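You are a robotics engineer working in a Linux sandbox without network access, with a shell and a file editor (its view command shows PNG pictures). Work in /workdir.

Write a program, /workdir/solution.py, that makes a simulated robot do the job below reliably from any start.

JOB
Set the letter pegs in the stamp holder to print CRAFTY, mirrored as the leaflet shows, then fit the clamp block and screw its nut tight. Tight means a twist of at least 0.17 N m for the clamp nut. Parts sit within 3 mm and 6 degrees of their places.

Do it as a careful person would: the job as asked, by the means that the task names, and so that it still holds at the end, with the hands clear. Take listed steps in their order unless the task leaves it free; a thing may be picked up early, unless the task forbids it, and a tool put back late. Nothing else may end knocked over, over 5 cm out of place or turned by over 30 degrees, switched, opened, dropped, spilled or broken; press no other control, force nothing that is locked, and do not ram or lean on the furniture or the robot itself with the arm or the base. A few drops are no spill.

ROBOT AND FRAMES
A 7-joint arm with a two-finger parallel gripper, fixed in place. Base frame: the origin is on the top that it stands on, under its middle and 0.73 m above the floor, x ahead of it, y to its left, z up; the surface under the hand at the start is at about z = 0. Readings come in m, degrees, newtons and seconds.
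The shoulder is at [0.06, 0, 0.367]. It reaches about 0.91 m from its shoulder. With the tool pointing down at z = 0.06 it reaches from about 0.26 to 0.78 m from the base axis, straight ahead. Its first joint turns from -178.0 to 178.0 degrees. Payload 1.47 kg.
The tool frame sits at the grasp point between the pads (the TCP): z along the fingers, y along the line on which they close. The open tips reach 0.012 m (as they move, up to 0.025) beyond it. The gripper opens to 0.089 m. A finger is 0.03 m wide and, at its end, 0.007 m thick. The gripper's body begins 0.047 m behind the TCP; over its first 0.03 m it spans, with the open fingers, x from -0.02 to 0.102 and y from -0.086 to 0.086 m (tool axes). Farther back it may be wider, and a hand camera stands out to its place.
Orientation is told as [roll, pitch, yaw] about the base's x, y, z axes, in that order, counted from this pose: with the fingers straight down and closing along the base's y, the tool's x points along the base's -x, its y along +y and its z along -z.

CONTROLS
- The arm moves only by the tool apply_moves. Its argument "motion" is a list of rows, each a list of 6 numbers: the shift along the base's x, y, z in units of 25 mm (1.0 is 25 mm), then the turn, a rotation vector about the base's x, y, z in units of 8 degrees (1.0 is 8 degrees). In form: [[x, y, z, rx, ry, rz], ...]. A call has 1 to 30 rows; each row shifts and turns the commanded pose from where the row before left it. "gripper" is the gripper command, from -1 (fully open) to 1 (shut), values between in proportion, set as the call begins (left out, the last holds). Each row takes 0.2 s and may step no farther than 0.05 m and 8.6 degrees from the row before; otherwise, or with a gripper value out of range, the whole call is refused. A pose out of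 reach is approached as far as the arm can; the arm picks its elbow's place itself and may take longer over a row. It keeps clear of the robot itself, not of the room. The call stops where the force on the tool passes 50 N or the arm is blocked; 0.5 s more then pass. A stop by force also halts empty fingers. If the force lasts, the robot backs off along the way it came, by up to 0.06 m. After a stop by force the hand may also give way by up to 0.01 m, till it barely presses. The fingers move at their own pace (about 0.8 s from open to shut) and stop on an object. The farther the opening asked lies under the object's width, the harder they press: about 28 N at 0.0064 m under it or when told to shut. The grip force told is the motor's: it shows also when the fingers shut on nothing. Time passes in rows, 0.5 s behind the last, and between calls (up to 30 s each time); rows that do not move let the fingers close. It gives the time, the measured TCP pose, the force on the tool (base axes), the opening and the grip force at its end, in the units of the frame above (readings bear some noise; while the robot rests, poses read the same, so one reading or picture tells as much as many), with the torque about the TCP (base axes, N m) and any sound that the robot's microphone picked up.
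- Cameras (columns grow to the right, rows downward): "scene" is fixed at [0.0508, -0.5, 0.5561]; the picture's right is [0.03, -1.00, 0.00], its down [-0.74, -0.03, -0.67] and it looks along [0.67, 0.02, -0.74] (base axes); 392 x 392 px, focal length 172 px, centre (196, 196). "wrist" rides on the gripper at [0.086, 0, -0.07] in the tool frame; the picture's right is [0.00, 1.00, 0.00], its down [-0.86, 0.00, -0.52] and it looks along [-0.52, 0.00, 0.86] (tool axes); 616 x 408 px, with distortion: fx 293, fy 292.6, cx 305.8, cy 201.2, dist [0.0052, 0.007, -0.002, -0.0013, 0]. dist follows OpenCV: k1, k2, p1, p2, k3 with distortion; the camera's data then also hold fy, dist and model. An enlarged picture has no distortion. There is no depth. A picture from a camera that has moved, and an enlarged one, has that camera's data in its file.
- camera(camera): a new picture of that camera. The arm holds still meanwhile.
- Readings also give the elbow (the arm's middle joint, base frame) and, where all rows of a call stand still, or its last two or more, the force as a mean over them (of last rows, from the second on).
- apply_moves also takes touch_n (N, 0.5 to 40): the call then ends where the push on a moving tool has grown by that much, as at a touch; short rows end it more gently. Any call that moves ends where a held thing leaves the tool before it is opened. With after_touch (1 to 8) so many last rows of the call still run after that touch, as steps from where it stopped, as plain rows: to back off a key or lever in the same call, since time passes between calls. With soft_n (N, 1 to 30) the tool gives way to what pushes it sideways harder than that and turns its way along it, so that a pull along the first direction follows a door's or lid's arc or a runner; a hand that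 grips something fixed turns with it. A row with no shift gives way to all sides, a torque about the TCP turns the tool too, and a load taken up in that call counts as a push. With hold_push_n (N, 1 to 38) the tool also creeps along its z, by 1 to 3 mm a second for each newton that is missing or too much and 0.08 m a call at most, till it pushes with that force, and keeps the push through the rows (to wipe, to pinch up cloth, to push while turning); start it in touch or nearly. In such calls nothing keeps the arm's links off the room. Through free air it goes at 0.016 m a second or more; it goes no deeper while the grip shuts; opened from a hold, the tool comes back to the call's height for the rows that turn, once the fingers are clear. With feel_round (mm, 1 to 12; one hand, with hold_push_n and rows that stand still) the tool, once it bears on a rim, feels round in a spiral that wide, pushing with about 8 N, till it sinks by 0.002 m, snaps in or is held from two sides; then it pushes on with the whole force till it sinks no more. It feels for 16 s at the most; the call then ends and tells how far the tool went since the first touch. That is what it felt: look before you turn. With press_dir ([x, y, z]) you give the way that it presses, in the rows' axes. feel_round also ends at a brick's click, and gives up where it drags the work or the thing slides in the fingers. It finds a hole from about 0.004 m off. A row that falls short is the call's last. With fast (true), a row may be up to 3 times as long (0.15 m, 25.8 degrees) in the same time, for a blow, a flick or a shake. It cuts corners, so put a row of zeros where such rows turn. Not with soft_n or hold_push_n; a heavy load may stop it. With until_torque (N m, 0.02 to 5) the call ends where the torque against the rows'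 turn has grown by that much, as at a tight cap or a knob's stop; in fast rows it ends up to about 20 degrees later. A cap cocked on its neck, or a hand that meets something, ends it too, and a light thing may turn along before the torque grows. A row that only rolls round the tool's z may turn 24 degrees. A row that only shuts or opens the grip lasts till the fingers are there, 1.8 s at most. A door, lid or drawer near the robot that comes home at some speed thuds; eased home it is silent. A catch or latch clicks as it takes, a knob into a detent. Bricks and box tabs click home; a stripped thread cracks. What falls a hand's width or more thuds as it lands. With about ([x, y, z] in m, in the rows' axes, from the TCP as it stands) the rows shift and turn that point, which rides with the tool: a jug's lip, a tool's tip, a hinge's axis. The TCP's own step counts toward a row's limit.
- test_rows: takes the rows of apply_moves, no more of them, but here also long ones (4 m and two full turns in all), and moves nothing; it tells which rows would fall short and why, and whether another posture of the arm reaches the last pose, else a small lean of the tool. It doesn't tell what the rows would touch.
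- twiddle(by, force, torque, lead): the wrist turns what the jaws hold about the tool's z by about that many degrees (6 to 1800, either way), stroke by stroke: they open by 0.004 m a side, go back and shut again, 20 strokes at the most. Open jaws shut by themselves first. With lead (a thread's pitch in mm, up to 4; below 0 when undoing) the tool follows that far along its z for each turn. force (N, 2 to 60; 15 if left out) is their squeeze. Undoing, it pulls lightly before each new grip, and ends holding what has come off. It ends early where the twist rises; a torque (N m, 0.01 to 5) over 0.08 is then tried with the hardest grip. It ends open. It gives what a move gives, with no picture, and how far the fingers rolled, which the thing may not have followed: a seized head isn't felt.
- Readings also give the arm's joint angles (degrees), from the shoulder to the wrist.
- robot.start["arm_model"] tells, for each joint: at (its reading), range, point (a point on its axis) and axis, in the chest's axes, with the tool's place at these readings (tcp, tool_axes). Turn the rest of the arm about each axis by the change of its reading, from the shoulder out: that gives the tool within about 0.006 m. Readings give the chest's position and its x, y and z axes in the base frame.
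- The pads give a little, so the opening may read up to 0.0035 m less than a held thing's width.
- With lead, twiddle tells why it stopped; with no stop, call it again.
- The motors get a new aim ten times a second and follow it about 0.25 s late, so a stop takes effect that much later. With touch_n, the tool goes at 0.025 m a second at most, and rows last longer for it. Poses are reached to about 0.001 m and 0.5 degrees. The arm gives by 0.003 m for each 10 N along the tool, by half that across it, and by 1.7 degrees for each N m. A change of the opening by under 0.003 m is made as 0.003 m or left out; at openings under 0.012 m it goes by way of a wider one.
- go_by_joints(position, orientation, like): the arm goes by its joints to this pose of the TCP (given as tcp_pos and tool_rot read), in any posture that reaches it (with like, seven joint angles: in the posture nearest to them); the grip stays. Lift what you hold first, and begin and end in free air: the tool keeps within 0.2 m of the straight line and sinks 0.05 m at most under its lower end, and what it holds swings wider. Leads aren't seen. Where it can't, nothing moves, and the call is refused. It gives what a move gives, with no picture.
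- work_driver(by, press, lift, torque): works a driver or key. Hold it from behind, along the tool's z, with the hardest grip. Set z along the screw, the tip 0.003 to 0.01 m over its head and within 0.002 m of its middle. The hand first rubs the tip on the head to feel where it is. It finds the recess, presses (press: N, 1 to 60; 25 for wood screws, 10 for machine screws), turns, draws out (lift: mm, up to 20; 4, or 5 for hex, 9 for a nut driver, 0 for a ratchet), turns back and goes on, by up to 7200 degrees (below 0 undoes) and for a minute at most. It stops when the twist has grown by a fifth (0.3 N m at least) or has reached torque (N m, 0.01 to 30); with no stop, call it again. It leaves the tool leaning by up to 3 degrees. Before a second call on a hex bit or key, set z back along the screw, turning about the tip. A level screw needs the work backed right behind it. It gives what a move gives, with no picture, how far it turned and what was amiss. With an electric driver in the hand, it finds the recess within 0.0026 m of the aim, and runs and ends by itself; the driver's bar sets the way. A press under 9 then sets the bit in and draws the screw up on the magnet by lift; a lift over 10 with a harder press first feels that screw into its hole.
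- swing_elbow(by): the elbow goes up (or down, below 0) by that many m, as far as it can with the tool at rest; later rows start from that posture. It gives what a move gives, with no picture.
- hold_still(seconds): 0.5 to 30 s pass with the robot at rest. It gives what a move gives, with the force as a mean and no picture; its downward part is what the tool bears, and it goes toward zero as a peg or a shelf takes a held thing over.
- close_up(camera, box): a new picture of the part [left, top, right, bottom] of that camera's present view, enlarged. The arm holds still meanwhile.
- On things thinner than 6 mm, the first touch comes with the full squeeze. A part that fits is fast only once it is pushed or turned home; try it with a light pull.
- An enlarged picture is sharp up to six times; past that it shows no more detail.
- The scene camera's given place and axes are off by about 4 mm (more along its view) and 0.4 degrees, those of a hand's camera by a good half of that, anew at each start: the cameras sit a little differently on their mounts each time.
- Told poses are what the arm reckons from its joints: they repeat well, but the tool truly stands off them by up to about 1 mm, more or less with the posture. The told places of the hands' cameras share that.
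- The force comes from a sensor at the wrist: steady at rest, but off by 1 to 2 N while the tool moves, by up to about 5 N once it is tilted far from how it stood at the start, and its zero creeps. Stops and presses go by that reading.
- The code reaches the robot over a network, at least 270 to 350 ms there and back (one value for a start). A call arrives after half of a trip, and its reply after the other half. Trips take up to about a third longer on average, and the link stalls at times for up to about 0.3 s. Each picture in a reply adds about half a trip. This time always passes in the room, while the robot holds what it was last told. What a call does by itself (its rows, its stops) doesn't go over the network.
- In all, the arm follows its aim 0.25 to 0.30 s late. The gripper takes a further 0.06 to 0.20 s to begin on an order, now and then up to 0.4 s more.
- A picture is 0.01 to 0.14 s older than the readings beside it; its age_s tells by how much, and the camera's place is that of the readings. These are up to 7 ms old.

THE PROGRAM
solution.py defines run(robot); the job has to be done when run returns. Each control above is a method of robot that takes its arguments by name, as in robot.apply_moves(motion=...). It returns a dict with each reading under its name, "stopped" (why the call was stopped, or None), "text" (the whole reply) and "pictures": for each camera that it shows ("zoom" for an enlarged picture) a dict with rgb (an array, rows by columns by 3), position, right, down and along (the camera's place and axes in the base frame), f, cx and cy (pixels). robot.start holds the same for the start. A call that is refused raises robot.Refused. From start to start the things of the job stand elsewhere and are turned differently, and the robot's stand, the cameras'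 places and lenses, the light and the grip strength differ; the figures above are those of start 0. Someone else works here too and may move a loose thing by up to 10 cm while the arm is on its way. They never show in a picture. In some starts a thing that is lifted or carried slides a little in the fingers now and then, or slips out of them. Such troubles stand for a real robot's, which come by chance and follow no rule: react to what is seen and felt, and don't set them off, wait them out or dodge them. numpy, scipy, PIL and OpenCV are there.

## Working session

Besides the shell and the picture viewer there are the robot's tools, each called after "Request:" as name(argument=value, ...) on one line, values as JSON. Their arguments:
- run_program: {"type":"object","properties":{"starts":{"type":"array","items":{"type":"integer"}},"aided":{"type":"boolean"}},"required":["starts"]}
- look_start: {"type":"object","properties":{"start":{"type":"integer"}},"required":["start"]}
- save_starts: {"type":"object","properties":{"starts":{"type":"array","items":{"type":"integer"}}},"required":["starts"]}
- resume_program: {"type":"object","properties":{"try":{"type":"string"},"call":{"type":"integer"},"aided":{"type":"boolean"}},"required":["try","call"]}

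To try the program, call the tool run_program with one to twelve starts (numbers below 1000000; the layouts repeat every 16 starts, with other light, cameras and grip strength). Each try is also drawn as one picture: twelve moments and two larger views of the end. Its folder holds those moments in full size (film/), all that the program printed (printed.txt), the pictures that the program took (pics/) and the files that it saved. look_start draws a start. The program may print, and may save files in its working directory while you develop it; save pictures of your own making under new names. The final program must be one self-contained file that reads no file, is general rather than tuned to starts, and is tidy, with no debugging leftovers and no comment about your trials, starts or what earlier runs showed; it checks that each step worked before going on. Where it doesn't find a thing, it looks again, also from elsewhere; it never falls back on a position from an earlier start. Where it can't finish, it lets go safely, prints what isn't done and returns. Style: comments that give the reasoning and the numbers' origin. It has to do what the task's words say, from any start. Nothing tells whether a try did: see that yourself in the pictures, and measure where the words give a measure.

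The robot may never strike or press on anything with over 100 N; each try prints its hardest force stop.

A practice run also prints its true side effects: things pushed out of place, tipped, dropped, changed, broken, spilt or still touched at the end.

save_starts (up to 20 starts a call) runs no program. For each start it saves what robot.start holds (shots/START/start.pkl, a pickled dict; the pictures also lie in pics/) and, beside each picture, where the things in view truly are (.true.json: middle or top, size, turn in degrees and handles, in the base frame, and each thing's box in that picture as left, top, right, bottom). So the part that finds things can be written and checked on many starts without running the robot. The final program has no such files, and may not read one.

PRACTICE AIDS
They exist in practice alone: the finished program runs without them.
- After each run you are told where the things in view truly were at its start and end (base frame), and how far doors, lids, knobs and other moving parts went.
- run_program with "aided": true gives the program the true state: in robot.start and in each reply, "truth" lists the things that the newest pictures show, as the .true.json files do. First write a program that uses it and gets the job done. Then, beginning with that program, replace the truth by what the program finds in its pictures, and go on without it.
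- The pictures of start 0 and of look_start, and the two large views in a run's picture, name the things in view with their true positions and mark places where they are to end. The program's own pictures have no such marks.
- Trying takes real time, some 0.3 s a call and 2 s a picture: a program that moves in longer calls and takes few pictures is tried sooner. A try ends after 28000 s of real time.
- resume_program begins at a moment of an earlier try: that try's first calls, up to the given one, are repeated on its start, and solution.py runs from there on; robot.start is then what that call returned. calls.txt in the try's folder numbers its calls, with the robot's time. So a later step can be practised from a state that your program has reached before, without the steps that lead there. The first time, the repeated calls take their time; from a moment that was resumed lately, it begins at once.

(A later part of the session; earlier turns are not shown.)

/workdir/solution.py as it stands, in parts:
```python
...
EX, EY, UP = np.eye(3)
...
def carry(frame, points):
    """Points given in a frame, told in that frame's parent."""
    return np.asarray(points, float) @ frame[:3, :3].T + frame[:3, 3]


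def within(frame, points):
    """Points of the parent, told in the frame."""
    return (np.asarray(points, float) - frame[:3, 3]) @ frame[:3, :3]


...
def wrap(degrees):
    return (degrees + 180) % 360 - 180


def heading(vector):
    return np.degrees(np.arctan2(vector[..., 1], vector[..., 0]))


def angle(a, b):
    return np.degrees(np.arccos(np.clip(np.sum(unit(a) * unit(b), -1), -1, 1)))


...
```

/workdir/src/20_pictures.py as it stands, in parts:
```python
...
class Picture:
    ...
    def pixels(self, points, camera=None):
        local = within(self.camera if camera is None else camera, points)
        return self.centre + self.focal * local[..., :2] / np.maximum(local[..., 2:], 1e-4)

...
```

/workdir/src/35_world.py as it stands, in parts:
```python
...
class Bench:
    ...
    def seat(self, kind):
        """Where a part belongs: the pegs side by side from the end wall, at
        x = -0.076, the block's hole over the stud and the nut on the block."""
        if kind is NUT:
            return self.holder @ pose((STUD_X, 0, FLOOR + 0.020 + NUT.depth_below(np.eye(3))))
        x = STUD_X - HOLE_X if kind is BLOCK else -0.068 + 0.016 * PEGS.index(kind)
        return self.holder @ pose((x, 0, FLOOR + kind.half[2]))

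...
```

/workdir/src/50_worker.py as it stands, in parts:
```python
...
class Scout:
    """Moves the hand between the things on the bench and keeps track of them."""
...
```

```bash
cd /workdir; cat src/50_worker.py src/60_job.py
```

```text
# ---------------------------------------------------------------- moving about and looking

HOVER = CLUTTER_TOP + 0.007     # the hand and its load travel with their lowest point here


class Scout:
    """Moves the hand between the things on the bench and keeps track of them."""

    def __init__(self, robot):
        self.arm = Arm(robot)
        self.mount, self.gains = np.eye(4), 1.0
        self.bench = None
        self.held, self.hold = None, None       # the kind in the fingers, and how it sits there
        self.fitted = []

    def balls(self):
        hand = hand_balls(self.arm.opening)
        if self.held is None:
            return hand
        corners = carry(self.hold @ self.held.box[0], box_corners(self.held.box[1]))
        return np.vstack([hand, np.c_[corners, np.zeros(8)]])

    def above(self, tool, balls):
        """The pose raised to where it passes over everything on the mat."""
        lowest = (carry(tool, balls[:, :3])[:, 2] - balls[:, 3]).min()
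        return shifted(tool, max(HOVER - lowest, 0) * UP)

    def reachable(self, tools):
        """Which poses the arm reaches with its links clear of the furniture, and
        how far its last joint has to turn to get there."""
        joints, good, elbow, wrist = self.arm.chain.solve(tools)
        share = np.linspace(0, 1, 6)[:, None, None]
        links = np.vstack([elbow + share * (wrist - elbow), elbow + share[:4] * ((0, 0, 0.367) - elbow)])
        boxes = STAND[2:] + self.bench.backdrop()
        good &= np.min([box_distance(*box, links).min(0) for box in boxes], 0) > 0.045
        return good, joints[:, 6]

    def route(self, goal, onward=()):
        """A way to the goal over all that lies on the bench, and as low as may be,
        provided that the arm can go on from there through the onward poses."""
        arm, balls = self.arm, self.balls()
        good, last_joint = self.reachable([goal, *onward])
        if not good.all():
            return None
        boxes = self.bench.furniture() + [slab((-2, 2), (-2, 2), (0, CLUTTER_TOP))]
        least = min(0.005, clearance([arm.tool, goal], balls, boxes).min() - 0.002)
        ends = polar(arm.tool, arm.state["joint angles"][6]), polar(goal, last_joint[0])
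        for height, inner, outer in ((0, 0, 1), (0.15, 0, 1), (0.15, 0.36, 0.68), (0.22, 0.36, 0.62), (0.3, 0.38, 0.55)):
            bends = [np.r_[np.clip(end[0], inner, outer), end[1], max(end[2], height), end[3:]] for end in ends]
            legs = [arc(a, b) for a, b in zip([ends[0], *bends], [*bends, ends[1]]) if np.any(a != b)]
            # A still row at each bend keeps the lagging arm from cutting the corner.
            path = [each for leg in legs for each in leg + leg[-1:]][:-1] or [goal]
            if clearance(path, balls, boxes).min() > least and arm.can_follow([*path, *onward]):
                return path
        return None

    def go_to_first(self, goals, onwards=None):
        """Goes to the first goal to which there is a way; tells which that was."""
        self.arm.raise_elbow()
        for index, goal in enumerate(goals):
            path = self.route(goal, onwards[index] if onwards else ())
            if path:
                if not self.arm.follow(path):
                    raise Trouble(f"the way was cut short ({self.arm.state['stopped']})")
                self.arm.raise_elbow()
                return index
        return None

    def go_to_view(self, tools, costs):
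        """Goes to the cheapest of the poses, counting the wrist's turn as well."""
        good, last_joint = self.reachable(tools)
        good &= clearance(tools, self.balls(), self.bench.furniture()) > 0.015
        good &= clearance(tools, self.balls(), self.bench.ground()) > CLUTTER_TOP
        costs = costs + np.abs(last_joint - self.arm.state["joint angles"][6]) / 10
        return self.go_to_first([tools[k] for k in np.argsort(costs) if good[k]][:6]) is not None

    def shoot(self, box):
        """The raw picture, with what hides parts of it."""
        return self.arm.enlarge(box), moved(self.arm.tool, finger_boxes(self.arm.opening))

    def develop(self, shot):
        data, fingers = shot
        return Picture(data, self.mount, self.gains, fingers + self.bench.furniture())

    def picture_of(self, point, radius):
        return self.develop(self.shoot(self.arm.box_about(point, radius)))

    def shots_over(self, x, y):
        """Two enlarged halves of the view from 0.33 m over a place in the mat's frame."""
        pitches, spins = (15, 0, 30, -15, -30), np.arange(0, 360, 30)
        tools = view_poses(carry(self.bench.mat, (x, y, 0)), 0.33, heading(self.bench.mat[:3, 0]) + spins, pitches)
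        # The picture is wider than high, and so is the mat.
        costs = np.add.outer(np.abs(np.subtract(pitches, 15)), 60 * np.abs(np.cos(np.radians(spins)))).ravel()
        if not self.go_to_view(tools, costs):
            return []
        height, width = self.arm.lens["rgb"].shape[:2]
        return [self.shoot([left * width, 0, (left + 0.62) * width, 0.62 * height]) for left in (0, 0.38)]

    def note(self, pictures):
        """Records the loose parts that the pictures show; tells which these are."""
        bench = self.bench
        for picture in pictures:
            picture.blinds += bench.holder_boxes() + [(bench.parts[kind], kind.half) for kind in self.fitted]
            if self.held:
                picture.blinds.append((self.arm.tool @ self.hold, self.held.half + 0.002))
        loose = [kind for kind in KINDS if kind not in self.fitted and kind is not self.held]
        found = sight_parts(pictures, loose, bench.mat)
        for kind, sighting in found.items():
            bench.parts[kind] = sighting.frame_like(bench.parts.get(kind))
        return found

    def find_mat(self):
        """From the fixed camera; failing that, the hand camera looks all round."""
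        arm = self.arm
        pictures = [Picture(each) for each in arm.state["pictures"].values()]
        for _ in range(5):
            mat, share = search_mat(pictures)
            if share > 0.45:
                return mat
            now = polar(arm.tool, arm.state["joint angles"][6])
            arm.follow(arc(now, np.r_[now[:3], wrap(now[3] + 80) * 0.9, now[4:]]))
            pictures.append(Picture(arm.robot.camera(camera="wrist")["pictures"]["wrist"]))
        raise Trouble("the mat is nowhere to be seen")

    def survey(self):
        """Finds the mat, the holder, the leaflet and the parts."""
        self.bench = bench = Bench(self.find_mat())
        side = np.sign(within(bench.mat, self.arm.tool[:3, 3])[0]) or 1
        shots = [shot for x, y in ((0.19, -0.07), (0.19, 0.11), (-0.19, 0.11), (-0.19, -0.07))
                 for shot in self.shots_over(side * x, y)]
        pictures = [self.develop(shot) for shot in shots]
        bench.mat, _ = fit_mat(pictures, search_mat(pictures)[0])
        self.gains = white_balance(pictures, bench.mat)
        self.calibrate()
        pictures = [self.develop(shot) for shot in shots]
        bench.leaflet = find_leaflet([Picture(data, self.mount, 1.0, fingers) for data, fingers in shots], bench.mat)
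        self.note([self.develop(shot) for shot in shots])

    def calibrate(self):
        """Looks at the holder with the hand upright and turned four ways, which
        shows where the hand's axis truly lies in the camera's view."""
        bench, shots = self.bench, []
        stations = [(-0.03, 0.15, 90), (-0.03, 0.105, 180), (0.03, 0.15, 270), (0.03, 0.105, 0)]
        tools = [[bench.mat @ pose((x, 0, z), turn(UP, spin + extra) @ FINGERS_DOWN) for extra in (0, 25, -25)]
                 for x, z, spin in stations]
        for index in np.argsort(self.reachable([each[0] for each in tools])[1]):
            if self.go_to_first(tools[index]) is not None:
                shots.append(self.shoot(self.arm.box_about(carry(bench.mat, (0, 0, 0.03)), 0.075)))
        holder, self.mount, share = fit_holder([self.develop(shot) for shot in shots], bench.mat)
        if len(shots) < 3 or share < 0.6:
            raise Trouble("the holder is not seen clearly")
        bench.holder = holder
        bench.mat = flat_pose(*holder[:2, 3], 0, heading(holder[:3, 0]))

    def search(self, kind, near):
        """Looks for a part, first about the given place and then all over the bench."""
        self.bench.parts.pop(kind, None)
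        near = within(self.bench.mat, near)[:2]
        places = sorted(itertools.product((-0.36, -0.12, 0.12, 0.36), (-0.24, -0.06, 0.12)),
                        key=lambda place: np.linalg.norm(place - near))
        for place in [near, *places]:
            if kind in self.note([self.develop(shot) for shot in self.shots_over(*place)]):
                return
        raise Trouble(f"{kind.name} is nowhere to be seen")
# ---------------------------------------------------------------- the job

NUT_PITCH = 1.75        # mm a turn
NUT_TORQUE = 0.25       # N m: half as much again as is asked for, and well short of stripping


class Fitter(Scout):
    """Takes the parts one by one and puts them into the holder."""

    def room_for(self, tools, balls, without):
        """The room that the hand has on its way straight down to each pose."""
        boxes = self.bench.obstacles(without)
        room = [clearance([shifted(tool, rise * UP) for tool in tools], balls, boxes) for rise in (0, 0.015, 0.03, 0.06)]
        grounded = clearance(tools, balls, self.bench.ground()) < LEAST_ROOM - 0.001
        return np.where(grounded, -1, np.min(room, 0))

    def best_first(self, tools, balls, without):
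        """The indices of the poses that the hand can come down to, by room and ease."""
        room = self.room_for(tools, balls, without)
        good, last_joint = self.reachable(tools)
        cost = np.abs(last_joint - self.arm.state["joint angles"][6]) / 180 - 400 * np.minimum(room, 0.01)
        return [k for k in np.argsort(cost) if good[k] and room[k] > LEAST_ROOM]

    def grasps(self, kind):
        """Holds worth trying, each with whether it takes the part straight into the holder."""
        frame = self.bench.parts[kind]
        if frame[2, 2] > 0.9:
            holds = fitting_holds(kind)
            tools = [frame @ np.linalg.inv(hold) for hold in holds]
            for k in self.best_first(tools, grip_balls(held_width(kind, holds[0])), kind):
                if self.reachable([self.bench.seat(kind) @ np.linalg.inv(holds[k])])[0][0] or kind.is_round:
                    yield holds[k], True
        for hold in relay_holds(kind, frame, self.bench):
            if self.best_first([frame @ np.linalg.inv(hold)], grip_balls(held_width(kind, hold)), kind):
                yield hold, False

    def inspect(self, kind):
        """A lying peg is looked at from one end, to see which end bears the letter."""
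        frame = self.bench.parts[kind]
        tools = view_poses(frame[:3, 3], 0.19, heading(frame[:3, 2]) + np.arange(0, 360, 30), (-25, -10, -40, 10))
        facing = [abs(unit(within(frame, (tool @ CAMERA)[:3, 3]))[2]) for tool in tools]
        if self.go_to_view(tools, 200 * np.maximum(0.6 - np.array(facing), 0)):
            if kind not in self.note([self.picture_of(frame[:3, 3], 0.05)]):
                self.search(kind, frame[:3, 3])

    def come_over(self, kind):
        """Brings the open hand over the part, till a fresh picture shows it where it was expected."""
        bench = self.bench
        for _ in range(6):
            if kind in PEGS and abs(bench.parts[kind][2, 2]) < 0.5:
                self.inspect(kind)
            expected = bench.parts[kind]
            for hold, direct in itertools.islice(self.grasps(kind), 25):
                tool, balls = expected @ np.linalg.inv(hold), grip_balls(held_width(kind, hold))
                if self.go_to_first([self.above(tool, balls)], [[tool]]) is not None:
                    break
            else:
                raise Trouble(f"the hand cannot get at {kind.name}")
            self.arm.open_to(held_width(kind, hold) + 2 * FINGER_ROOM)
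            if kind not in self.note([self.picture_of(expected[:3, 3], 0.055)]):
                self.search(kind, expected[:3, 3])
                continue
            frame = bench.parts[kind]
            if (gap(frame, expected) < 0.012 and np.linalg.norm(turn_between(expected, frame)) < 15
                    and self.room_for([frame @ np.linalg.inv(hold)], balls, kind)[0] > LEAST_ROOM - 0.001):
                return hold, direct
        raise Trouble(f"{kind.name} is not seen in the same place twice")

    def pick(self, kind):
        """Lifts a part; tells whether it is held so that it can go into the holder."""
        arm = self.arm
        hold, direct = self.come_over(kind)
        width, frame = held_width(kind, hold), self.bench.parts[kind]
        tool = frame @ np.linalg.inv(hold)
        arm.move(self.above(tool, grip_balls(width)))
        if not arm.move(tool, touch_n=6):
            raise Trouble(f"the hand met something on its way down to {kind.name}")
        arm.open_to(0)
        # The pads give, so the opening may read up to 3.5 mm less than the width.
        if not -0.0035 < arm.opening - width < 0.0015:
            raise Trouble(f"the fingers did not close on the faces of {kind.name}")
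        self.held, self.hold = kind, hold.copy()
        self.hold[[0, 2], 3] = within(arm.tool, frame[:3, 3])[[0, 2]]
        del self.bench.parts[kind]
        self.lift()
        return direct

    def lift(self):
        self.arm.move(self.above(self.arm.tool, self.balls()), step=0.02)
        self.check_grip()

    def check_grip(self):
        if self.held and self.arm.opening < held_width(self.held, self.hold) - 0.005:
            raise Trouble(f"{self.held.name} slipped out of the fingers")

    def let_go(self):
        """Opens the fingers and draws them off; the part is taken to be where they left it."""
        kind, self.held = self.held, None
        self.bench.parts[kind] = self.arm.tool @ self.hold
        self.arm.open_to(held_width(kind, self.hold) + 2 * FINGER_ROOM)
        self.lift()

    def look_at_hold(self, radius):
        """Measures how the part sits in the fingers now: it may have slid or swivelled."""
        self.check_grip()
        tool = self.arm.tool
        picture = self.picture_of(carry(tool, self.hold[:3, 3] + 0.015 * UP), radius)
        sighting = sight_held(picture, self.held, tool, self.hold)
        if sighting.score < SURE - 0.1:
            raise Trouble(f"{self.held.name} is not seen clearly in the fingers")
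        self.hold = np.linalg.inv(tool) @ sighting.frame_like(tool @ self.hold)
        return picture

    def set_down(self, look=True):
        """Stands the held part on a free spot of the mat, as near to upright as the hold allows."""
        arm, kind = self.arm, self.held
        balls = grip_balls(held_width(kind, self.hold))
        for _ in range(4):
            for frames in resting_poses(kind, self.hold, self.bench.free_spots(kind, arm.tool[:3, 3])):
                tools = [frame @ np.linalg.inv(self.hold) for frame in frames]
                order = self.best_first(tools, balls, kind)[:3]
                index = self.go_to_first([self.above(tools[k], self.balls()) for k in order], [[tools[k]] for k in order])
                if index is not None:
                    frame = frames[order[index]]
                    break
            else:
                raise Trouble(f"there is no place to set {kind.name} down")
            if look:
                self.note([self.look_at_hold(0.07)])
            tool = frame @ np.linalg.inv(self.hold)
            if self.room_for([tool], self.balls(), kind)[0] > LEAST_ROOM or not look:
                break
        arm.move(self.above(tool, self.balls()))
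        arm.move(shifted(tool, -0.003 * UP), touch_n=4)
        self.check_grip()
        self.let_go()

    def line_up(self, kind, offset=(0, 0, 0)):
        """Brings the held part over its seat, by a picture that shows both; gives
        the tool's pose with the part seated, shifted by the offset."""
        arm, bench = self.arm, self.bench

        def seated(spin=0):
            return bench.seat(kind) @ flat_pose(*offset, spin) @ np.linalg.inv(self.hold)

        spins = [0]
        if kind.is_round:
            # The wrist starts near one end of its range, to have the rest for the first turn.
            spins = np.arange(0, 360, 10)
            good, last_joint = self.reachable([seated(spin) for spin in spins])
            spins = spins[np.argsort(np.abs(last_joint + 140) + 1000 * ~good)][:6]
        index = self.go_to_first([self.above(seated(spin), self.balls()) for spin in spins],
                                 [[seated(spin)] for spin in spins])
        if index is None:
            raise Trouble(f"the arm cannot bring {kind.name} to the holder")
        picture = self.look_at_hold(0.06)
        picture.blinds += [(arm.tool @ self.hold, kind.half + 0.001), *bench.part_boxes()]
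        bench.holder = follow_holder(picture, bench.holder)
        tool = seated(spins[index])
        slid = within(arm.tool @ self.hold, carry(arm.tool, (0, 0, tip_reach(arm.opening))))
        if not fits_still(kind, slid, angle(tool[:3, 2], -UP)):
            raise Trouble(f"{kind.name} has slid too far in the fingers")
        arm.move(self.above(tool, self.balls()))
        return tool

    def lower_onto_floor(self, kind, offset=(0, 0, 0)):
        """Lowers a peg or the block between the rails; if it lands on something
        else, it is lifted and lined up anew."""
        arm = self.arm
        for _ in range(3):
            tool = self.line_up(kind, offset)
            # The rails' friction takes a few newtons, so a touch counts from 9 N on.
            arm.move(shifted(tool, -0.004 * UP), touch_n=9)
            self.check_grip()
            if arm.tool[2, 3] - tool[2, 3] < 0.002:
                return
            self.lift()
        raise Trouble(f"{kind.name} does not go down between the rails")

    def fit_peg(self, kind):
        """Down 3 mm beside its place, then along the channel against its neighbour."""
        self.lower_onto_floor(kind, (0.003, 0, 0))
        self.arm.shift(0.0008 * UP)
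        self.arm.shift(-0.0042 * self.bench.holder[:3, 0], step=0.002, touch_n=4)
        self.let_go()

    def fit_block(self, kind):
        self.lower_onto_floor(kind)
        self.let_go()

    def fit_nut(self, kind):
        """Starts the nut on the thread with a light push, then runs it down and tightens it."""
        arm = self.arm
        tool = self.line_up(kind)
        arm.move(tool, touch_n=4)
        self.check_grip()
        start, axis = arm.tool, pose((arm.tool @ self.hold)[:3, 3])
        arm.follow([axis @ flat_pose(0, 0, 0, -degrees) @ np.linalg.inv(axis) @ start for degrees in range(8, 281, 8)],
                   hold_push_n=4)
        self.let_go()
        self.tighten()

    def tighten(self):
        arm, bench = self.arm, self.bench
        hold = fitting_holds(NUT)[0]
        height = (bench.parts[NUT] @ np.linalg.inv(hold))[2, 3]
        arm.move(pose((*bench.seat(NUT)[:2, 3], height), swing(arm.tool[:3, 2], -UP) @ arm.tool[:3, :3]), touch_n=6)
        for _ in range(6):
            arm.state = arm.robot.twiddle(by=720, lead=NUT_PITCH, torque=NUT_TORQUE)
            if "torque" in str(arm.state["stopped"]):
                break
        self.lift()
        bench.parts[NUT] = bench.seat(NUT)

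    def is_seated(self, kind):
        """Whether a fresh picture shows the part in its place."""
        bench = self.bench
        seat = bench.seat(kind)
        picture = self.picture_of(seat[:3, 3], 0.05)
        picture.blinds += bench.part_boxes(kind) + moved(bench.holder, HOLDER_BOXES)
        sighting = sight_seated(picture, kind, seat)
        if sighting.score < SURE - 0.1:
            return False
        bench.parts[kind] = frame = sighting.frame_like(seat)
        # Half of the 3 mm and 6 degrees that the job allows.
        return gap(frame, seat) < 0.0015 and np.linalg.norm(turn_between(seat, frame)) < 3

    def recover(self):
        """Leaves the hand empty and clear of everything."""
        arm = self.arm
        if self.held:
            try:
                self.lift()
                self.set_down(look=False)
            except Trouble:
                self.held = None
        if arm.opening < 0.03:
            arm.open_to(0.034)
        self.lift()

    def install(self, kind):
        fit = {BLOCK: self.fit_block, NUT: self.fit_nut}.get(kind, self.fit_peg)
        for _ in range(10):
            try:
                if kind not in self.bench.parts:
                    self.search(kind, self.arm.tool[:3, 3])
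                if not self.pick(kind):
                    self.set_down()
                    continue
                fit(kind)
                if self.is_seated(kind):
                    self.fitted.append(kind)
                    return
                raise Trouble(f"{kind.name} is not in its place")
            except Trouble as trouble:
                print(f"Trying again: {trouble}.")
                self.recover()
        raise Trouble(f"{kind.name} could not be fitted")


def run(robot):
    fitter = Fitter(robot)
    order = [*PEGS, BLOCK, NUT]
    try:
        fitter.survey()
        for kind in order:
            fitter.install(kind)
        print("The stamp is set and its nut is tight.")
    except (Trouble, robot.Refused) as trouble:
        print(f"Not done: {', '.join(kind.name for kind in order if kind not in fitter.fitted)} ({trouble}).")
    fitter.arm.shift(0.05 * UP)
```

```bash
cd /workdir; cat dev/load.py dev/t_plan.py dev/t_survey.py dev/calib.py dev/show.py
```

```text
import glob,pickle,sys,time
def source(*skip):
    return '\n\n'.join(open(f).read() for f in sorted(glob.glob('/workdir/src/*.py')) if not any(s in f for s in skip))
exec(source())
np.set_printoptions(precision=2,suppress=True,linewidth=170)
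def data(n): return pickle.load(open(f'/workdir/data/{n}.pkl','rb'))
def true_holder(d):
    h=d['truth']['stamp holder']; return flat_pose(h['centre'][0],h['centre'][1],0,h['yaw'])
def draw(p,items,k=2):
    im=cv2.resize(np.clip(p.rgb,0,255).astype(np.uint8),None,fx=k,fy=k,interpolation=cv2.INTER_CUBIC)
    for pts,col in items:
        for u in p.pixels(pts):
            if np.abs(u).max()<5000: cv2.circle(im,tuple(int(round(v)) for v in ((u+0.5)*k-0.5)*16),16,col,-1,cv2.LINE_AA,4)
    return im
def sheet(ims,cols,name='show'):
    h=max(i.shape[0] for i in ims); w=max(i.shape[1] for i in ims)
    W=np.zeros((h*((len(ims)+cols-1)//cols),w*cols,3),np.uint8)
    for i,im in enumerate(ims): W[(i//cols)*h:(i//cols)*h+im.shape[0],(i%cols)*w:(i%cols)*w+im.shape[1]]=im
    cv2.imwrite(f'/workdir/pics/{name}.png',W[...,::-1])
NAMES=dict(zip(['red','white','orange','blue','yellow','green','block','nut','pink','purple'],KINDS))
def kind_of(name): return next(k for c,k in NAMES.items() if c in name.split())
def true_name(kind): c=next(c for c,k in NAMES.items() if k is kind); return 'clamp '+c if c in('block','nut') else c+' letter peg'
def crop(p,s,size=150,extra=(),span=0.04):
    k=s.kind; c=p.pixels(s.frame[:3,3]); r=span/p.pixel_size(s.frame[:3,3]); z=size/2/r
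    M=np.array([[z,0,size/2-z*c[0]],[0,z,size/2-z*c[1]]]); im=cv2.warpAffine(np.clip(p.rgb,0,255).astype(np.uint8),M,(size,size),flags=cv2.INTER_CUBIC)
    seen=k.edges.seen_from(within(s.frame,p.eye))[0]
    for pts,col in ((k.edges.points[seen],(255,0,255)),(k.marks[k.marks[:,2]*within(s.frame,p.eye)[2]>0][::2],(0,255,255))):
        for u in p.pixels(carry(s.frame,pts)): cv2.circle(im,tuple(int(v) for v in (M@np.r_[u,1])*16),8,col,-1,cv2.LINE_AA,4)
    for i,t in enumerate(extra): cv2.putText(im,t,(2,11+12*i),0,0.36,(255,255,0),1)
    return im
exec(open('/workdir/dev/load.py').read())
C=pickle.load(open('/workdir/data/calib.pkl','rb'))
class R:
    def __init__(s,n): s.start=pickle.load(open(f'/workdir/shots/{n}/start.pkl','rb'))
for n in map(int,sys.argv[1:]) if len(sys.argv)>1 else range(16):
    d=data(n); h,mount,g=C[n]; mat=h.copy(); mat[2,3]=0
    T=d['truth']['stamp leaflet']; B=Bench(mat); B.holder=h; B.leaflet=flat_pose(*T['centre'][:2],0,T['yaw'])@pose((0,-.1,0))
    for p in d['pics']:
        if 'peg' in p['tag'] or 'clamp' in p['tag']:
            k=kind_of(p['tag']); s=sight_parts([Picture(p,mount,g)],[k],mat)[k]; B.parts[k]=s.frame_like(None)
    W=Fitter(R(n)); W.bench=B
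    for k in [*PEGS,BLOCK,NUT]:
        t=time.time(); frame=B.parts[k]
        for hold,direct in W.grasps(k):
            tool=frame@np.linalg.inv(hold); balls=grip_balls(held_width(k,hold))
            if W.reachable([W.above(tool,balls)])[0][0]: break
        else: print(n,k.name,'NONE',frame[:3,3],within(mat,frame[:3,3]),frame[2,:3]); continue
        room=W.room_for([tool],balls,k)[0]
        if not direct or room<0.005:
            line=f'{n} {k.name} {"direct" if direct else "relay"} up {frame[2,2]:.2f} r {np.hypot(*frame[:2,3]):.2f} room {room*1e3:.1f} w {held_width(k,hold)*1e3:.0f} pitch {np.degrees(np.arcsin(tool[2,0])):.0f} cover {pad_cover(k,hold[None])[0]:.2f}'
            if not direct:
                for frames in resting_poses(k,hold,B.free_spots(k,frame[:3,3])):
                    tools=[f@np.linalg.inv(hold) for f in frames]; o=W.best_first(tools,balls,k)
                    if o: line+=f' -> up {frames[0][2,2]:.1f} pitch {np.degrees(np.arcsin(tools[0][2,0])):.0f} n {len(o)}'; break
                else: line+=' NO PUT'
            print(line,'%.1fs'%(time.time()-t))
        B.parts[k]=B.seat(k)
exec(open('/workdir/dev/load.py').read())
C=pickle.load(open('/workdir/data/calib.pkl','rb')); ims=[]
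for n in map(int,sys.argv[1:]) if len(sys.argv)>1 else range(16):
    d=data(n); h,mount,g=C[n]; mat=h.copy(); mat[2,3]=0; t0=time.time()
    T=d['truth']['stamp leaflet']; B=Bench(mat); B.holder=h; B.leaflet=flat_pose(*T['centre'][:2],0,T['yaw'])@pose((0,-.1,0))
    pics=[Picture(p,mount,g,B.furniture()+B.holder_boxes()+moved(p['tool'],finger_boxes(p['opening']))) for p in d['pics'] if p['tag']=='survey']
    F=sight_parts(pics,KINDS,mat); line=f'{n} {time.time()-t0:.1f}s '
    for k in KINDS:
        T=d['truth'][true_name(k)]; c=np.array(T['centre'])
        if k not in F: line+=f' MISSING {k.name}'; continue
        s=F[k]; e=np.linalg.norm(s.frame[:3,3]-c)*1e3; tilt=angle(s.frame[:3,2],UP); dy=wrap(heading(s.frame[:3,0])-T['yaw'])*(k is not NUT and T['tilt']<45)
        if k is BLOCK: tilt=min(tilt,180-tilt)
        if e>4.5 or abs(tilt-T['tilt'])>6 or abs(dy)>6 or s.score<.75:
            line+=f' [{k.name} e{e:.0f} tilt{tilt:.0f}/{T["tilt"]} dy{dy:.0f} s{s.score:.2f}]'; ims.append(crop(s.picture,s,180,[f'{n} {k.name} {s.score:.2f}']))
    print(line,'worst %.2f'%min(s.score for s in F.values()))
if ims: sheet(ims[:50],10)
exec(open('/workdir/dev/load.py').read())
out={}
for n in range(16):
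    d=data(n); m,s=search_mat([Picture(d['scene'])]); o=Picture(d['pics'][0]); m2,s2=fit_mat([o],m); g=white_balance([o],m2)
    h,mount,s3=fit_holder([Picture(p) for p in d['pics'] if p['tag']=='holder'],m2); out[n]=(h,mount,g)
pickle.dump(out,open('/workdir/data/calib.pkl','wb'))
import sys,pickle,cv2,numpy as np
n=sys.argv[1]; tags=sys.argv[2].split(','); cols=int(sys.argv[3]); sc=float(sys.argv[4])
d=pickle.load(open(f'data/{n}.pkl','rb'))
ims=[p['rgb'] for p in d['pics'] if any(t in p['tag'] for t in tags)]
if 'scene' in tags: ims.insert(0,d['scene']['rgb'])
print([ (i.shape) for i in ims][:3], [ (p['tag'],round(p['f'])) for p in d['pics']])
w,h=int(616*sc),int(411*sc)
W=np.zeros((h*((len(ims)+cols-1)//cols),w*cols,3),np.uint8)
for i,im in enumerate(ims):
    k=min(w/im.shape[1],h/im.shape[0]); im=cv2.resize(im,(int(im.shape[1]*k),int(im.shape[0]*k)),interpolation=cv2.INTER_AREA)
    W[(i//cols)*h:(i//cols)*h+im.shape[0],(i%cols)*w:(i%cols)*w+im.shape[1]]=im
cv2.imwrite('pics/show.png',W[...,::-1])
```

```bash
cd /workdir; cat > dev/build.py <<'EOF'
import glob,sys
s='\n\n'.join(open(f).read() for f in sorted(glob.glob('/workdir/src/*.py')))
for extra in sys.argv[1:]: s+='\n\n'+open(f'/workdir/dev/{extra}.py').read()
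open('/workdir/solution.py','w').write(s); compile(s,'solution.py','exec'); print(len(s.splitlines()),'lines')
EOF
cat > dev/spy.py <<'EOF'
# ---- dev only: logs what the program does, and compares with the truth when aided
import pickle, time, traceback
np.set_printoptions(precision=1, suppress=True, linewidth=200)
_NAMES = dict(zip(KINDS, ['red letter peg','white letter peg','orange letter peg','blue letter peg','yellow letter peg','green letter peg','clamp block','clamp nut','pink letter peg','purple letter peg']))
_S = dict(t=0, truth={}, depth=0, log=None, n=0, shots=[], state=[])
def _log(*a):
    _S['log'].write(f"{_S['t']:6.1f} #{_S['n']:<3d} " + ' ' * _S['depth'] + ' '.join(str(x) for x in a) + '\n'); _S['log'].flush()
class _Robot:
    def __init__(s, robot): s._r = robot; s.start = robot.start; s.Refused = robot.Refused
    def __getattr__(s, name):
        def call(**kw):
            _S['n'] += 1
            r = getattr(s._r, name)(**kw)
            _S['t'] = r.get('t', _S['t'])
            if 'truth' in r and r.get('pictures'): _S['truth'] = {t['name']: t for t in r['truth']} if isinstance(r['truth'], list) else r['truth']
            odd = {k: v for k, v in r.items() if k not in ('t','tcp_pos','tool_rot','force','ft_torque','gripper_width','finger_force','joint angles','elbow','chest position','chest axes','stopped','text','pictures','truth','mean force')}
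            if name == 'close_up': _S['shots'].append(dict(r['pictures']['zoom'], n=_S['n'], truth=_S['truth']))
            if name != 'test_rows' and name != 'close_up' and (r['stopped'] or odd or name != 'apply_moves' or len(kw) > 1):
                _log('.', name, {k: (round(v, 3) if isinstance(v, float) else v) for k, v in kw.items() if k != 'motion'}, 'z%.4f w%.4f' % (r['tcp_pos'][2], r['gripper_width']), 'F', r.get('mean force', r['force']), 'q7 %.0f' % r['joint angles'][6], str(r['stopped'] or '')[:70], str(odd or '')[:200])
            return r
        return call
def _err(kind, frame):
    T = _S['truth'].get(_NAMES[kind])
    if not T: return ''
    c = carry(frame, (0, 0, 0.001 if 'peg' in kind.name else -0.0015 * (kind is NUT)))
    return f"err {(c - T['centre']) * 1e3} dyaw {wrap(heading(frame[:3,0]) - T['yaw']):.1f} tilt {angle(frame[:3,2], UP):.0f}/{T.get('tilt')}"
def _wrap(cls, name, after=None):
    inner = getattr(cls, name)
    def outer(self, *a, **k):
        _log(name, *[x.name for x in a if isinstance(x, Kind)]); _S['depth'] += 1
        try:
            r = inner(self, *a, **k)
            if after: after(self, r, *a)
            return r
        except Trouble as t: _log('!!', t); raise
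        finally: _S['depth'] -= 1
    setattr(cls, name, outer)
def _after_note(self, found, *a):
    for k, s in found.items():
        if len(a[0]) > 1 or np.linalg.norm(s.picture.pixels(s.frame[:3,3]) - np.array(s.picture.rgb.shape[1::-1]) / 2) < 120 or s.score < .8:
            _log(f'= {k.name} {s.score:.2f} at', within(self.bench.mat, s.frame[:3,3]) * 1e3, _err(k, self.bench.parts[k]))
def _after_cal(self, r):
    T = _S['truth'].get('stamp holder'); h = self.bench.holder
    _log('= mount', self.mount[:3,3] * 1e3, 'holder z %.1f' % (h[2,3] * 1e3), *(((h[:2,3] - T['centre'][:2]) * 1e3, 'dyaw %.2f' % wrap(heading(h[:3,0]) - T['yaw'])) if T else ()))
def _after_hold(self, r, *a):
    _log('= hold', self.hold[:3,3] * 1e3, 'swivel %.1f' % np.degrees(np.arcsin(self.hold[0,2])), _err(self.held, self.arm.tool @ self.hold))
def _after_seated(self, r, kind):
    T = _S['truth'].get(_NAMES[kind]); H = _S['truth'].get('stamp holder')
    _log('=', r, within(self.bench.seat(kind), self.bench.parts[kind][:3,3]) * 1e3, _err(kind, self.bench.parts[kind]))
def _after_over(self, r, kind):
    _log('= direct' if r[1] else '= relay', 'hold', r[0][:3,3] * 1e3, 'pitch %.0f' % angle((self.bench.parts[kind] @ np.linalg.inv(r[0]))[:3,2], -UP))
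_AFTER = dict(note=_after_note, calibrate=_after_cal, look_at_hold=_after_hold, is_seated=_after_seated, come_over=_after_over)
for _cls in (Scout, Fitter):
    for _name, _f in list(vars(_cls).items()):
        if callable(_f) and _name not in ('__init__','balls','above','reachable','route','go_to_first','go_to_view','shoot','develop','picture_of','room_for','best_first','grasps','check_grip','lift','shots_over') and not _name.startswith('_') and not getattr(_f, 'quiet', 0):
            _wrap(_cls, _name, _AFTER.get(_name))
_sight_held, _sight_seated = sight_held, sight_seated
def sight_held(*a):
    s = _sight_held(*a); _log('~ held %.2f' % s.score, np.round(s.terms * 100)); _S['state'].append(('held', _S['n'], a[1].name, a[0].camera, a[0].blinds, a[2:], s.frame)); return s
def sight_seated(*a):
    s = _sight_seated(*a); _log('~ seated %.2f' % s.score, np.round(s.terms * 100)); _S['state'].append(('seated', _S['n'], a[1].name, a[0].camera, a[0].blinds, a[2:], s.frame)); return s
_init = Scout.__init__
def _keep(self, robot): _S['me'] = self; _init(self, robot)
Scout.__init__ = _keep
_run = run
def run(robot):
    _S['log'] = open('log.txt', 'w'); t0 = time.process_time()
    try: _run(_Robot(robot))
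    except Exception: _log(traceback.format_exc()); print(traceback.format_exc()[-700:])
    me = _S['me']
    print('t %.0f cpu %.0f calls %d' % (_S['t'], time.process_time() - t0, _S['n']))
    pickle.dump(dict(shots=[{k: v for k, v in s.items() if k != 'rgb'} for s in _S['shots']], state=_S['state'], mount=me.mount, gains=me.gains, holder=me.bench and me.bench.holder, leaflet=me.bench and me.bench.leaflet), open('spy.pkl', 'wb'))
EOF
python dev/build.py spy; ls runs/007_start0 runs/007_start0/pics | head -30; python - <<'EOF'
import json,glob
f=sorted(glob.glob('/workdir/shots/0/pics/*.true.json'))[0]; print(open(f).read()[:900])
EOF
grep -n truth dev/collect.py
```

```text
1617 lines
runs/007_start0:
calls.txt
film
film.png
pics
printed.txt
solution.py

runs/007_start0/pics:
134_zoom.json
134_zoom.png
136_zoom.json
136_zoom.png
139_zoom.json
139_zoom.png
141_zoom.json
141_zoom.png
149_zoom.json
149_zoom.png
152_zoom.json
152_zoom.png
155_zoom.json
155_zoom.png
158_zoom.json
158_zoom.png
166_zoom.json
166_zoom.png
169_zoom.json
169_zoom.png
172_zoom.json
{"time_s": 0.0, "things": [{"name": "red letter peg", "centre": [0.423, -0.393, 0.024], "size": [0.016, 0.02, 0.036], "yaw": 19.0, "tilt": 0, "foot_top_z": [0.006, 0.042], "box": [168, 210, 175, 219]}, {"name": "white letter peg", "centre": [0.474, -0.45, 0.018], "size": [0.016, 0.02, 0.036], "yaw": 168.0, "tilt": 0, "foot_top_z": [0.0, 0.036], "box": [185, 201, 191, 210]}, {"name": "orange letter peg", "centre": [0.262, -0.421, 0.024], "size": [0.016, 0.02, 0.036], "yaw": 118.0, "tilt": 0, "foot_top_z": [0.006, 0.042], "box": [170, 251, 178, 263]}, {"name": "blue letter peg", "centre": [0.286, -0.466, 0.024], "size": [0.016, 0.02, 0.036], "yaw": -115.0, "tilt": 0, "foot_top_z": [0.006, 0.042], "box": [185, 244, 193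, 256]}, {"name": "yellow letter peg", "centre": [0.167, -0.508, 0.018], "size": [0.016, 0.02, 0.036], "yaw": 116.0, "tilt": 0, "foot_top_z": [0.0, 0.036], "box": [198, 286, 2
18:                for t in r.get('truth') or []: T[t['name']]=t
22:    for t in robot.start['truth']: T[t['name']]=t
59:    pickle.dump(dict(pics=pics,truth=T,scene=robot.start['pictures']['scene']),open('data.pkl','wb'))
```

Request:
run_program(starts=[0], aided=true)

```text
start 0: the program ran to its end; ended at 840 s after 596 calls; force stops 0; side effects: none; picture: runs/012_start0/film.png
truly, at the start (base frame, m): red letter peg middle [0.423, -0.393, 0.024], turned 19.0 degrees; white letter peg middle [0.474, -0.45, 0.018], turned 168.0 degrees; orange letter peg middle [0.262, -0.421, 0.024], turned 118.0 degrees; blue letter peg middle [0.286, -0.466, 0.024], turned -115.0 degrees; yellow letter peg middle [0.167, -0.508, 0.018], turned 116.0 degrees; green letter peg middle [0.27, -0.211, 0.024], turned -82.0 degrees; clamp block middle [0.266, -0.299, 0.016], turned -130.0 degrees; clamp nut middle [0.155, -0.642, 0.006], turned -39.0 degrees; stamp holder middle [0.33, -0.455, 0.033], turned -90.0 degrees; stamp project board middle [0.33, -0.455, 0.007], turned -90.0 degrees; purple letter peg middle [0.4, -0.225, 0.024], turned 0.0 degrees; stamp leaflet middle [0.624, -0.459, 0.133], turned -90.0 degrees; pink letter peg middle [0.26, -0.595, 0.024], turned -90.0 degrees
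truly, at the end (base frame, m): red letter peg middle [0.331, -0.386, 0.046], turned -89.0 degrees; white letter peg middle [0.331, -0.405, 0.046], turned -90.0 degrees; orange letter peg middle [0.262, -0.421, 0.024], turned 118.0 degrees; blue letter peg middle [0.286, -0.466, 0.024], turned -115.0 degrees; yellow letter peg middle [0.167, -0.508, 0.018], turned 116.0 degrees; green letter peg middle [0.27, -0.211, 0.024], turned -82.0 degrees; clamp block middle [0.266, -0.299, 0.016], turned -130.0 degrees; clamp nut middle [0.155, -0.642, 0.006], turned -39.0 degrees; pink letter peg middle [0.26, -0.595, 0.024], turned -90.0 degrees
Trying again: peg T is not in its place.
Trying again: peg T is nowhere to be seen.
Trying again: peg T is nowhere to be seen.
Trying again: peg T is nowhere to be seen.
Trying again: peg T is nowhere to be seen.
Trying again: peg T is nowhere to be seen.
Trying again: peg T is nowhere to be seen.
Trying again: peg T is nowhere to be seen.
Trying again: peg T is nowhere to be seen.
Trying again: peg T is nowhere to be seen.
Not done: peg T, peg F, peg A, peg R, peg C, clamp block, clamp nut (peg T could not be fitted).
t 840 cpu 176 calls 596
```

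```bash
cd /workdir; head -90 runs/012_start0/log.txt | cut -c1-210
```

```text
   0.0 #0   survey
   0.0 #0    find_mat
   2.5 #2    . apply_moves {} z0.2389 w0.0888 F [-0.42, 0.14, -0.68] q7 145  {"joints allow a turn about the tool's z of": [30.0, -320.0]}
   6.2 #6    . apply_moves {} z0.2382 w0.0888 F [0.18, -0.17, 0.12] q7 157  {"joints allow a turn about the tool's z of": [20.0, -360.0]}
  13.6 #10   . apply_moves {} z0.2374 w0.0888 F [-0.55, 0.08, -0.11] q7 -59  {"joints allow a turn about the tool's z of": [250.0, -120.0]}
  17.3 #14   . apply_moves {} z0.2384 w0.0888 F [-0.46, 0.37, -0.2] q7 -70  {"joints allow a turn about the tool's z of": [270.0, -120.0]}
  18.7 #15   . swing_elbow {'by': np.float64(0.03)} z0.2389 w0.0888 F [-0.1, 0.1, -0.5] q7 -79  
  18.7 #17   calibrate
  24.4 #19    . apply_moves {} z0.1051 w0.0888 F [-0.02, 0.19, -0.21] q7 -132  {"joints allow a turn about the tool's z of": [360.0, -60.0]}
  25.8 #20    . swing_elbow {'by': np.float64(0.024)} z0.1051 w0.0888 F [-0.2, 0.0, -0.2] q7 -139  
  27.5 #22    . swing_elbow {'by': np.float64(0.015)} z0.1049 w0.0888 F [-0.1, 0.0, -0.1] q7 -140  
  31.3 #24    . apply_moves {} z0.1499 w0.0888 F [-0.21, 0.06, -0.04] q7 -61  {"joints allow a turn about the tool's z of": [270.0, -150.0]}
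  35.7 #27    . apply_moves {} z0.1048 w0.0888 F [-0.05, -0.02, -0.41] q7 22  {"joints allow a turn about the tool's z of": [180.0, -250.0]}
  40.1 #30    . apply_moves {} z0.1500 w0.0888 F [-0.33, -0.05, -0.26] q7 106  {"joints allow a turn about the tool's z of": [90.0, -340.0]}
  41.4 #31    . swing_elbow {'by': np.float64(0.021)} z0.1499 w0.0888 F [0.0, 0.1, -0.3] q7 112  
  41.4 #32    = mount [0.  0.1 1.2] holder z -0.1 [-0.3 -0.2] dyaw -0.08
  41.4 #32   note
  41.4 #32    = peg P 0.97 at [139.9 -69.8  23. ] err [-0.3  0.   0. ] dyaw -0.1 tilt 0/0
  41.4 #32    = clamp nut 0.96 at [ 186.9 -174.     7.5] err [0.5 0.2 0. ] dyaw 38.1 tilt 0/0
  41.4 #32    = peg F 0.96 at [-34.6 -68.2  23. ] err [-0.4  0.5  0. ] dyaw -0.7 tilt 0/0
  41.4 #32    = peg Y 0.96 at [-61.4  93.3  23. ] err [ 0.1 -1.   0. ] dyaw -0.4 tilt 0/0
  41.4 #32    = peg A 0.93 at [ 11.5 -43.7  23. ] err [-0.1 -0.6  0. ] dyaw -0.1 tilt 0/0
  41.4 #32    = peg R 0.90 at [  53.7 -162.6   17. ] err [-0.  -0.7  0. ] dyaw 1.3 tilt 0/0
  41.4 #32    = clamp block 0.89 at [-155.8  -64.7   16. ] err [-0.7 -0.3  0. ] dyaw 0.0 tilt 0/0
  41.4 #32    = peg C 0.89 at [-243.4  -60.3   23. ] err [-0.2 -0.7  0. ] dyaw -0.7 tilt 0/0
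  41.4 #32    = peg E 0.81 at [-229.8   69.9   23. ] err [-0.  -0.5  0. ] dyaw 1.3 tilt 0/0
  41.4 #32    = peg T 0.79 at [ -5.8 143.5  17. ] err [-0.7  0.4  0. ] dyaw 0.2 tilt 0/0
  41.4 #32  install peg Y
  41.4 #32   pick peg Y
  41.4 #32    come_over peg Y
  49.5 #33     . swing_elbow {'by': np.float64(0.013)} z0.1498 w0.0888 F [0.1, 0.1, -0.3] q7 112  
  51.8 #35     . apply_moves {} z0.0980 w0.0888 F [0.24, 0.16, -0.37] q7 105  {"joints allow a turn about the tool's z of": [100.0, -330.0]}
  52.9 #36     . swing_elbow {'by': np.float64(0.013)} z0.0978 w0.0888 F [0.0, 0.2, -0.2] q7 105  
  54.6 #37     . apply_moves {'gripper': 0.234} z0.0978 w0.0336 F [0.06, 0.2, -0.26] q7 105  {"joints allow a turn about the tool's z of": [100.0, -330.0]}
  54.6 #38     note
  54.6 #38      = peg Y 0.98 at [-62.3  93.   23. ] err [-0.2 -0.   0. ] dyaw -0.1 tilt 0/0
  54.6 #38     = direct hold [ 8.5  0.  25. ] pitch 0
  57.3 #39    . apply_moves {} z0.0982 w0.0336 F [-0.21, 0.13, -0.21] q7 104  {"joints allow a turn about the tool's z of": [100.0, -330.0]}
  60.5 #40    . apply_moves {'touch_n': 6} z0.0479 w0.0336 F [0.18, 0.13, -0.29] q7 102  {"joints allow a turn about the tool's z of": [100.0, -330.0]}
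  62.0 #41    . apply_moves {'gripper': 1.0} z0.0479 w0.0200 F [-0.08, 0.05, -0.26] q7 102  {"joints allow a turn about the tool's z of": [100.0, -330.0]}
  64.1 #42    . apply_moves {} z0.1156 w0.0200 F [-0.44, 0.36, -0.39] q7 105  {"joints allow a turn about the tool's z of": [100.0, -330.0]}
  64.1 #42   fit_peg peg Y
  64.1 #42    lower_onto_floor peg Y
  64.1 #42     line_up peg Y
  71.3 #44      . apply_moves {} z0.1149 w0.0200 F [-0.1, 0.3, -0.4] q7 -120  {"joints allow a turn about the tool's z of": [350.0, -80.0]}
  72.8 #45      . apply_moves {} z0.1149 w0.0200 F [-0.37, 0.1, -0.41] q7 -128  {"joints allow a turn about the tool's z of": [360.0, -70.0]}
  74.0 #46      . swing_elbow {'by': np.float64(0.018)} z0.1150 w0.0200 F [-0.1, 0.1, -0.4] q7 -132  
  74.0 #46      look_at_hold
  74.0 #47       ~ held 0.91 [ 86.  97.   0.  50. 100.]
  74.0 #47       = hold [ 8.4 -1.  25. ] swivel 0.8 err [-0.7 -0.3 -0. ] dyaw -0.2 tilt 1/1
  76.1 #48      . apply_moves {} z0.1148 w0.0200 F [-0.01, 0.12, -0.28] q7 -134  {"joints allow a turn about the tool's z of": [360.0, -70.0]}
  79.2 #49     . apply_moves {'touch_n': 9} z0.0698 w0.0200 F [-0.5, 0.2, 0.8] q7 -131 stopped in row 3: the force on the tool changed by as much as was aske {"joints allow a turn about the tool's z of": [360.0
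  80.6 #50    . apply_moves {} z0.0708 w0.0200 F [-0.22, -0.01, -0.23] q7 -131  {"joints allow a turn about the tool's z of": [360.0, -70.0]}
  82.5 #51    . apply_moves {'touch_n': 4} z0.0710 w0.0200 F [-0.05, -1.39, 0.21] q7 -130  {"joints allow a turn about the tool's z of": [360.0, -70.0]}
  82.5 #51    let_go
  84.0 #52     . apply_moves {'gripper': 0.234} z0.0708 w0.0340 F [-0.19, -0.71, -0.1] q7 -130  {"joints allow a turn about the tool's z of": [360.0, -70.0]}
  85.6 #53     . apply_moves {} z0.0973 w0.0340 F [-0.39, 0.11, -0.17] q7 -132  {"joints allow a turn about the tool's z of": [360.0, -70.0]}
  85.6 #53   is_seated peg Y
  85.6 #54    ~ seated 0.87 [97. 93.  0. 50. 84.]
  85.6 #54    = True [-0.8  0.5  0.2] err [-1.1 -0.2  0.1] dyaw -1.1 tilt 1/0
  85.6 #54  install peg T
  85.6 #54   pick peg T
  85.6 #54    come_over peg T
  87.5 #55     . swing_elbow {'by': np.float64(0.015)} z0.0971 w0.0340 F [0.0, -0.1, -0.3] q7 -133  
  94.7 #57     . apply_moves {} z0.0976 w0.0340 F [-0.1, 0.1, 0.1] q7 92  {"joints allow a turn about the tool's z of": [100.0, -310.0]}
  96.8 #58     . apply_moves {} z0.0970 w0.0340 F [-0.09, 0.07, -0.25] q7 123  {"joints allow a turn about the tool's z of": [60.0, -350.0]}
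  98.2 #59     . swing_elbow {'by': np.float64(0.033)} z0.0973 w0.0340 F [-0.3, 0.0, 0.1] q7 134  
  99.3 #60     . apply_moves {'gripper': 0.234} z0.0971 w0.0340 F [0.07, 0.17, -0.16] q7 134  {"joints allow a turn about the tool's z of": [60.0, -350.0]}
  99.3 #61     note
  99.3 #61      = peg T 0.83 at [ -5.  143.5  17. ] err [-0.7 -0.4  0. ] dyaw 0.6 tilt 0/0
  99.3 #61     = direct hold [-8.5 -0.  25. ] pitch 0
 102.0 #62    . apply_moves {} z0.0980 w0.0340 F [-0.1, 0.22, -0.2] q7 134  {"joints allow a turn about the tool's z of": [60.0, -350.0]}
 105.5 #63    . apply_moves {'touch_n': 6} z0.0426 w0.0340 F [-0.1, 0.16, -0.12] q7 133  {"joints allow a turn about the tool's z of": [60.0, -350.0]}
 107.0 #64    . apply_moves {'gripper': 1.0} z0.0426 w0.0200 F [-0.06, 0.14, -0.02] q7 133  {"joints allow a turn about the tool's z of": [60.0, -350.0]}
 109.0 #65    . apply_moves {} z0.1150 w0.0200 F [0.09, 0.27, -0.02] q7 135  {"joints allow a turn about the tool's z of": [60.0, -350.0]}
 109.0 #65   fit_peg peg T
 109.0 #65    lower_onto_floor peg T
 109.0 #65     line_up peg T
 113.3 #67      . apply_moves {} z0.1149 w0.0200 F [0.01, 0.08, -0.34] q7 35  {"joints allow a turn about the tool's z of": [180.0, -250.0]}
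 113.3 #67      look_at_hold
 113.3 #68       ~ held 0.87 [ 88.  92.  46.  50. 100.]
 113.3 #68       = hold [-10.7   0.1  27.3] swivel -0.7 err [-0.3  0.7 -2.4] dyaw 0.4 tilt 1/0
 115.4 #69      . apply_moves {} z0.1173 w0.0200 F [0.08, 0.09, -0.26] q7 34  {"joints allow a turn about the tool's z of": [180.0, -250.0]}
 118.6 #70     . apply_moves {'touch_n': 9} z0.0706 w0.0200 F [-0.9, 1.25, 4.33] q7 34  {"joints allow a turn about the tool's z of": [180.0, -250.0]}
 120.0 #71    . apply_moves {} z0.0706 w0.0200 F [-0.67, 0.95, 4.14] q7 34  {"joints allow a turn about the tool's z of": [180.0, -250.0]}
 121.9 #72    . apply_moves {'touch_n': 4} z0.0705 w0.0200 F [-0.06, -1.54, 2.91] q7 35  {"joints allow a turn about the tool's z of": [180.0, -250.0]}
 121.9 #72    let_go
 123.4 #73     . apply_moves {'gripper': 0.234} z0.0684 w0.0340 F [-0.09, -0.44, 0.84] q7 35  {"joints allow a turn about the tool's z of": [180.0, -250.0]}
 125.1 #74     . apply_moves {} z0.0981 w0.0340 F [0.05, 0.21, 0.06] q7 34  {"joints allow a turn about the tool's z of": [180.0, -250.0]}
 125.1 #74   is_seated peg T
```

```bash
cd /workdir; sed -i "s/'truth','mean force')}/'truth','mean force') and 'joints allow' not in k}/" dev/spy.py; sed -n 90,100p runs/012_start0/log.txt | cut -c1-150; python dev/mont.py pics/m.png 2 1 runs/012_start0/pics/047_zoom.png runs/012_start0/pics/068_zoom.png runs/012_start0/pics/054_zoom.png runs/012_start0/pics/075_zoom.png; ls runs/012_start0/pics | head -50 | tr '\n' ' '; cat dev/mont.py
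```

```text
 125.1 #74   is_seated peg T
 125.1 #75    ~ seated 0.99 [ 98.  99.   2.  50. 100.]
 125.1 #75    = False [1.9 0.3 0. ] err [-0.5 -0.2 -0.1] dyaw -0.0 tilt 0/0
 125.1 #75   recover
 127.1 #76    . apply_moves {} z0.0981 w0.0340 F [0.27, 0.13, -0.02] q7 34  {"joints allow a turn about the tool's z of": [180.0, -250.0]}
 127.1 #76   pick peg T
 127.1 #76    come_over peg T
 129.0 #78     . apply_moves {} z0.0980 w0.0340 F [0.15, 0.18, -0.1] q7 34  {"joints allow a turn about the tool's z of": [180.0, -250.0]}
 130.1 #79     . apply_moves {'gripper': 0.234} z0.0981 w0.0340 F [0.15, 0.18, -0.12] q7 34  {"joints allow a turn about the tool's z of": [180.0, -25
 130.1 #80     note
 130.1 #80     search peg T
000_scene.json 000_scene.png 000_wrist.json 000_wrist.png 003_zoom.json 003_zoom.png 004_zoom.json 004_zoom.png 008_zoom.json 008_zoom.png 009_zoom.json 009_zoom.png 013_zoom.json 013_zoom.png 014_zoom.json 014_zoom.png 019_zoom.json 019_zoom.png 020_zoom.json 020_zoom.png 025_zoom.json 025_zoom.png 030_zoom.json 030_zoom.png 033_zoom.json 033_zoom.png 038_zoom.json 038_zoom.png 047_zoom.json 047_zoom.png 058_zoom.json 058_zoom.png 067_zoom.json 067_zoom.png 075_zoom.json 075_zoom.png 084_zoom.json 084_zoom.png 093_zoom.json 093_zoom.png 099_zoom.json 099_zoom.png 102_zoom.json 102_zoom.png 103_zoom.json 103_zoom.png 107_zoom.json 107_zoom.png 108_zoom.json 108_zoom.png import sys
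from PIL import Image, ImageDraw
out=sys.argv[1]; cols=int(sys.argv[2]); sc=float(sys.argv[3]); fs=sys.argv[4:]
w,h=int(616*sc),int(411*sc)
W=Image.new('RGB',(w*cols,h*((len(fs)+cols-1)//cols)))
for i,f in enumerate(fs):
    im=Image.open(f).convert('RGB'); k=min(w/im.width,h/im.height); im=im.resize((int(im.width*k),int(im.height*k)),Image.LANCZOS)
    ImageDraw.Draw(im).text((3,3),f.split('/')[-1][:-4],fill=(255,255,0))
    W.paste(im,((i%cols)*w,(i//cols)*h))
W.save(out)Traceback (most recent call last):
  File "/workdir/dev/mont.py", line 7, in <module>
    im=Image.open(f).convert('RGB'); k=min(w/im.width,h/im.height); im=im.resize((int(im.width*k),int(im.height*k)),Image.LANCZOS)
       ~~~~~~~~~~^^^
    fp = builtins.open(filename, "rb")
FileNotFoundError: [Errno 2] No such file or directory: 'runs/012_start0/pics/068_zoom.png'
```

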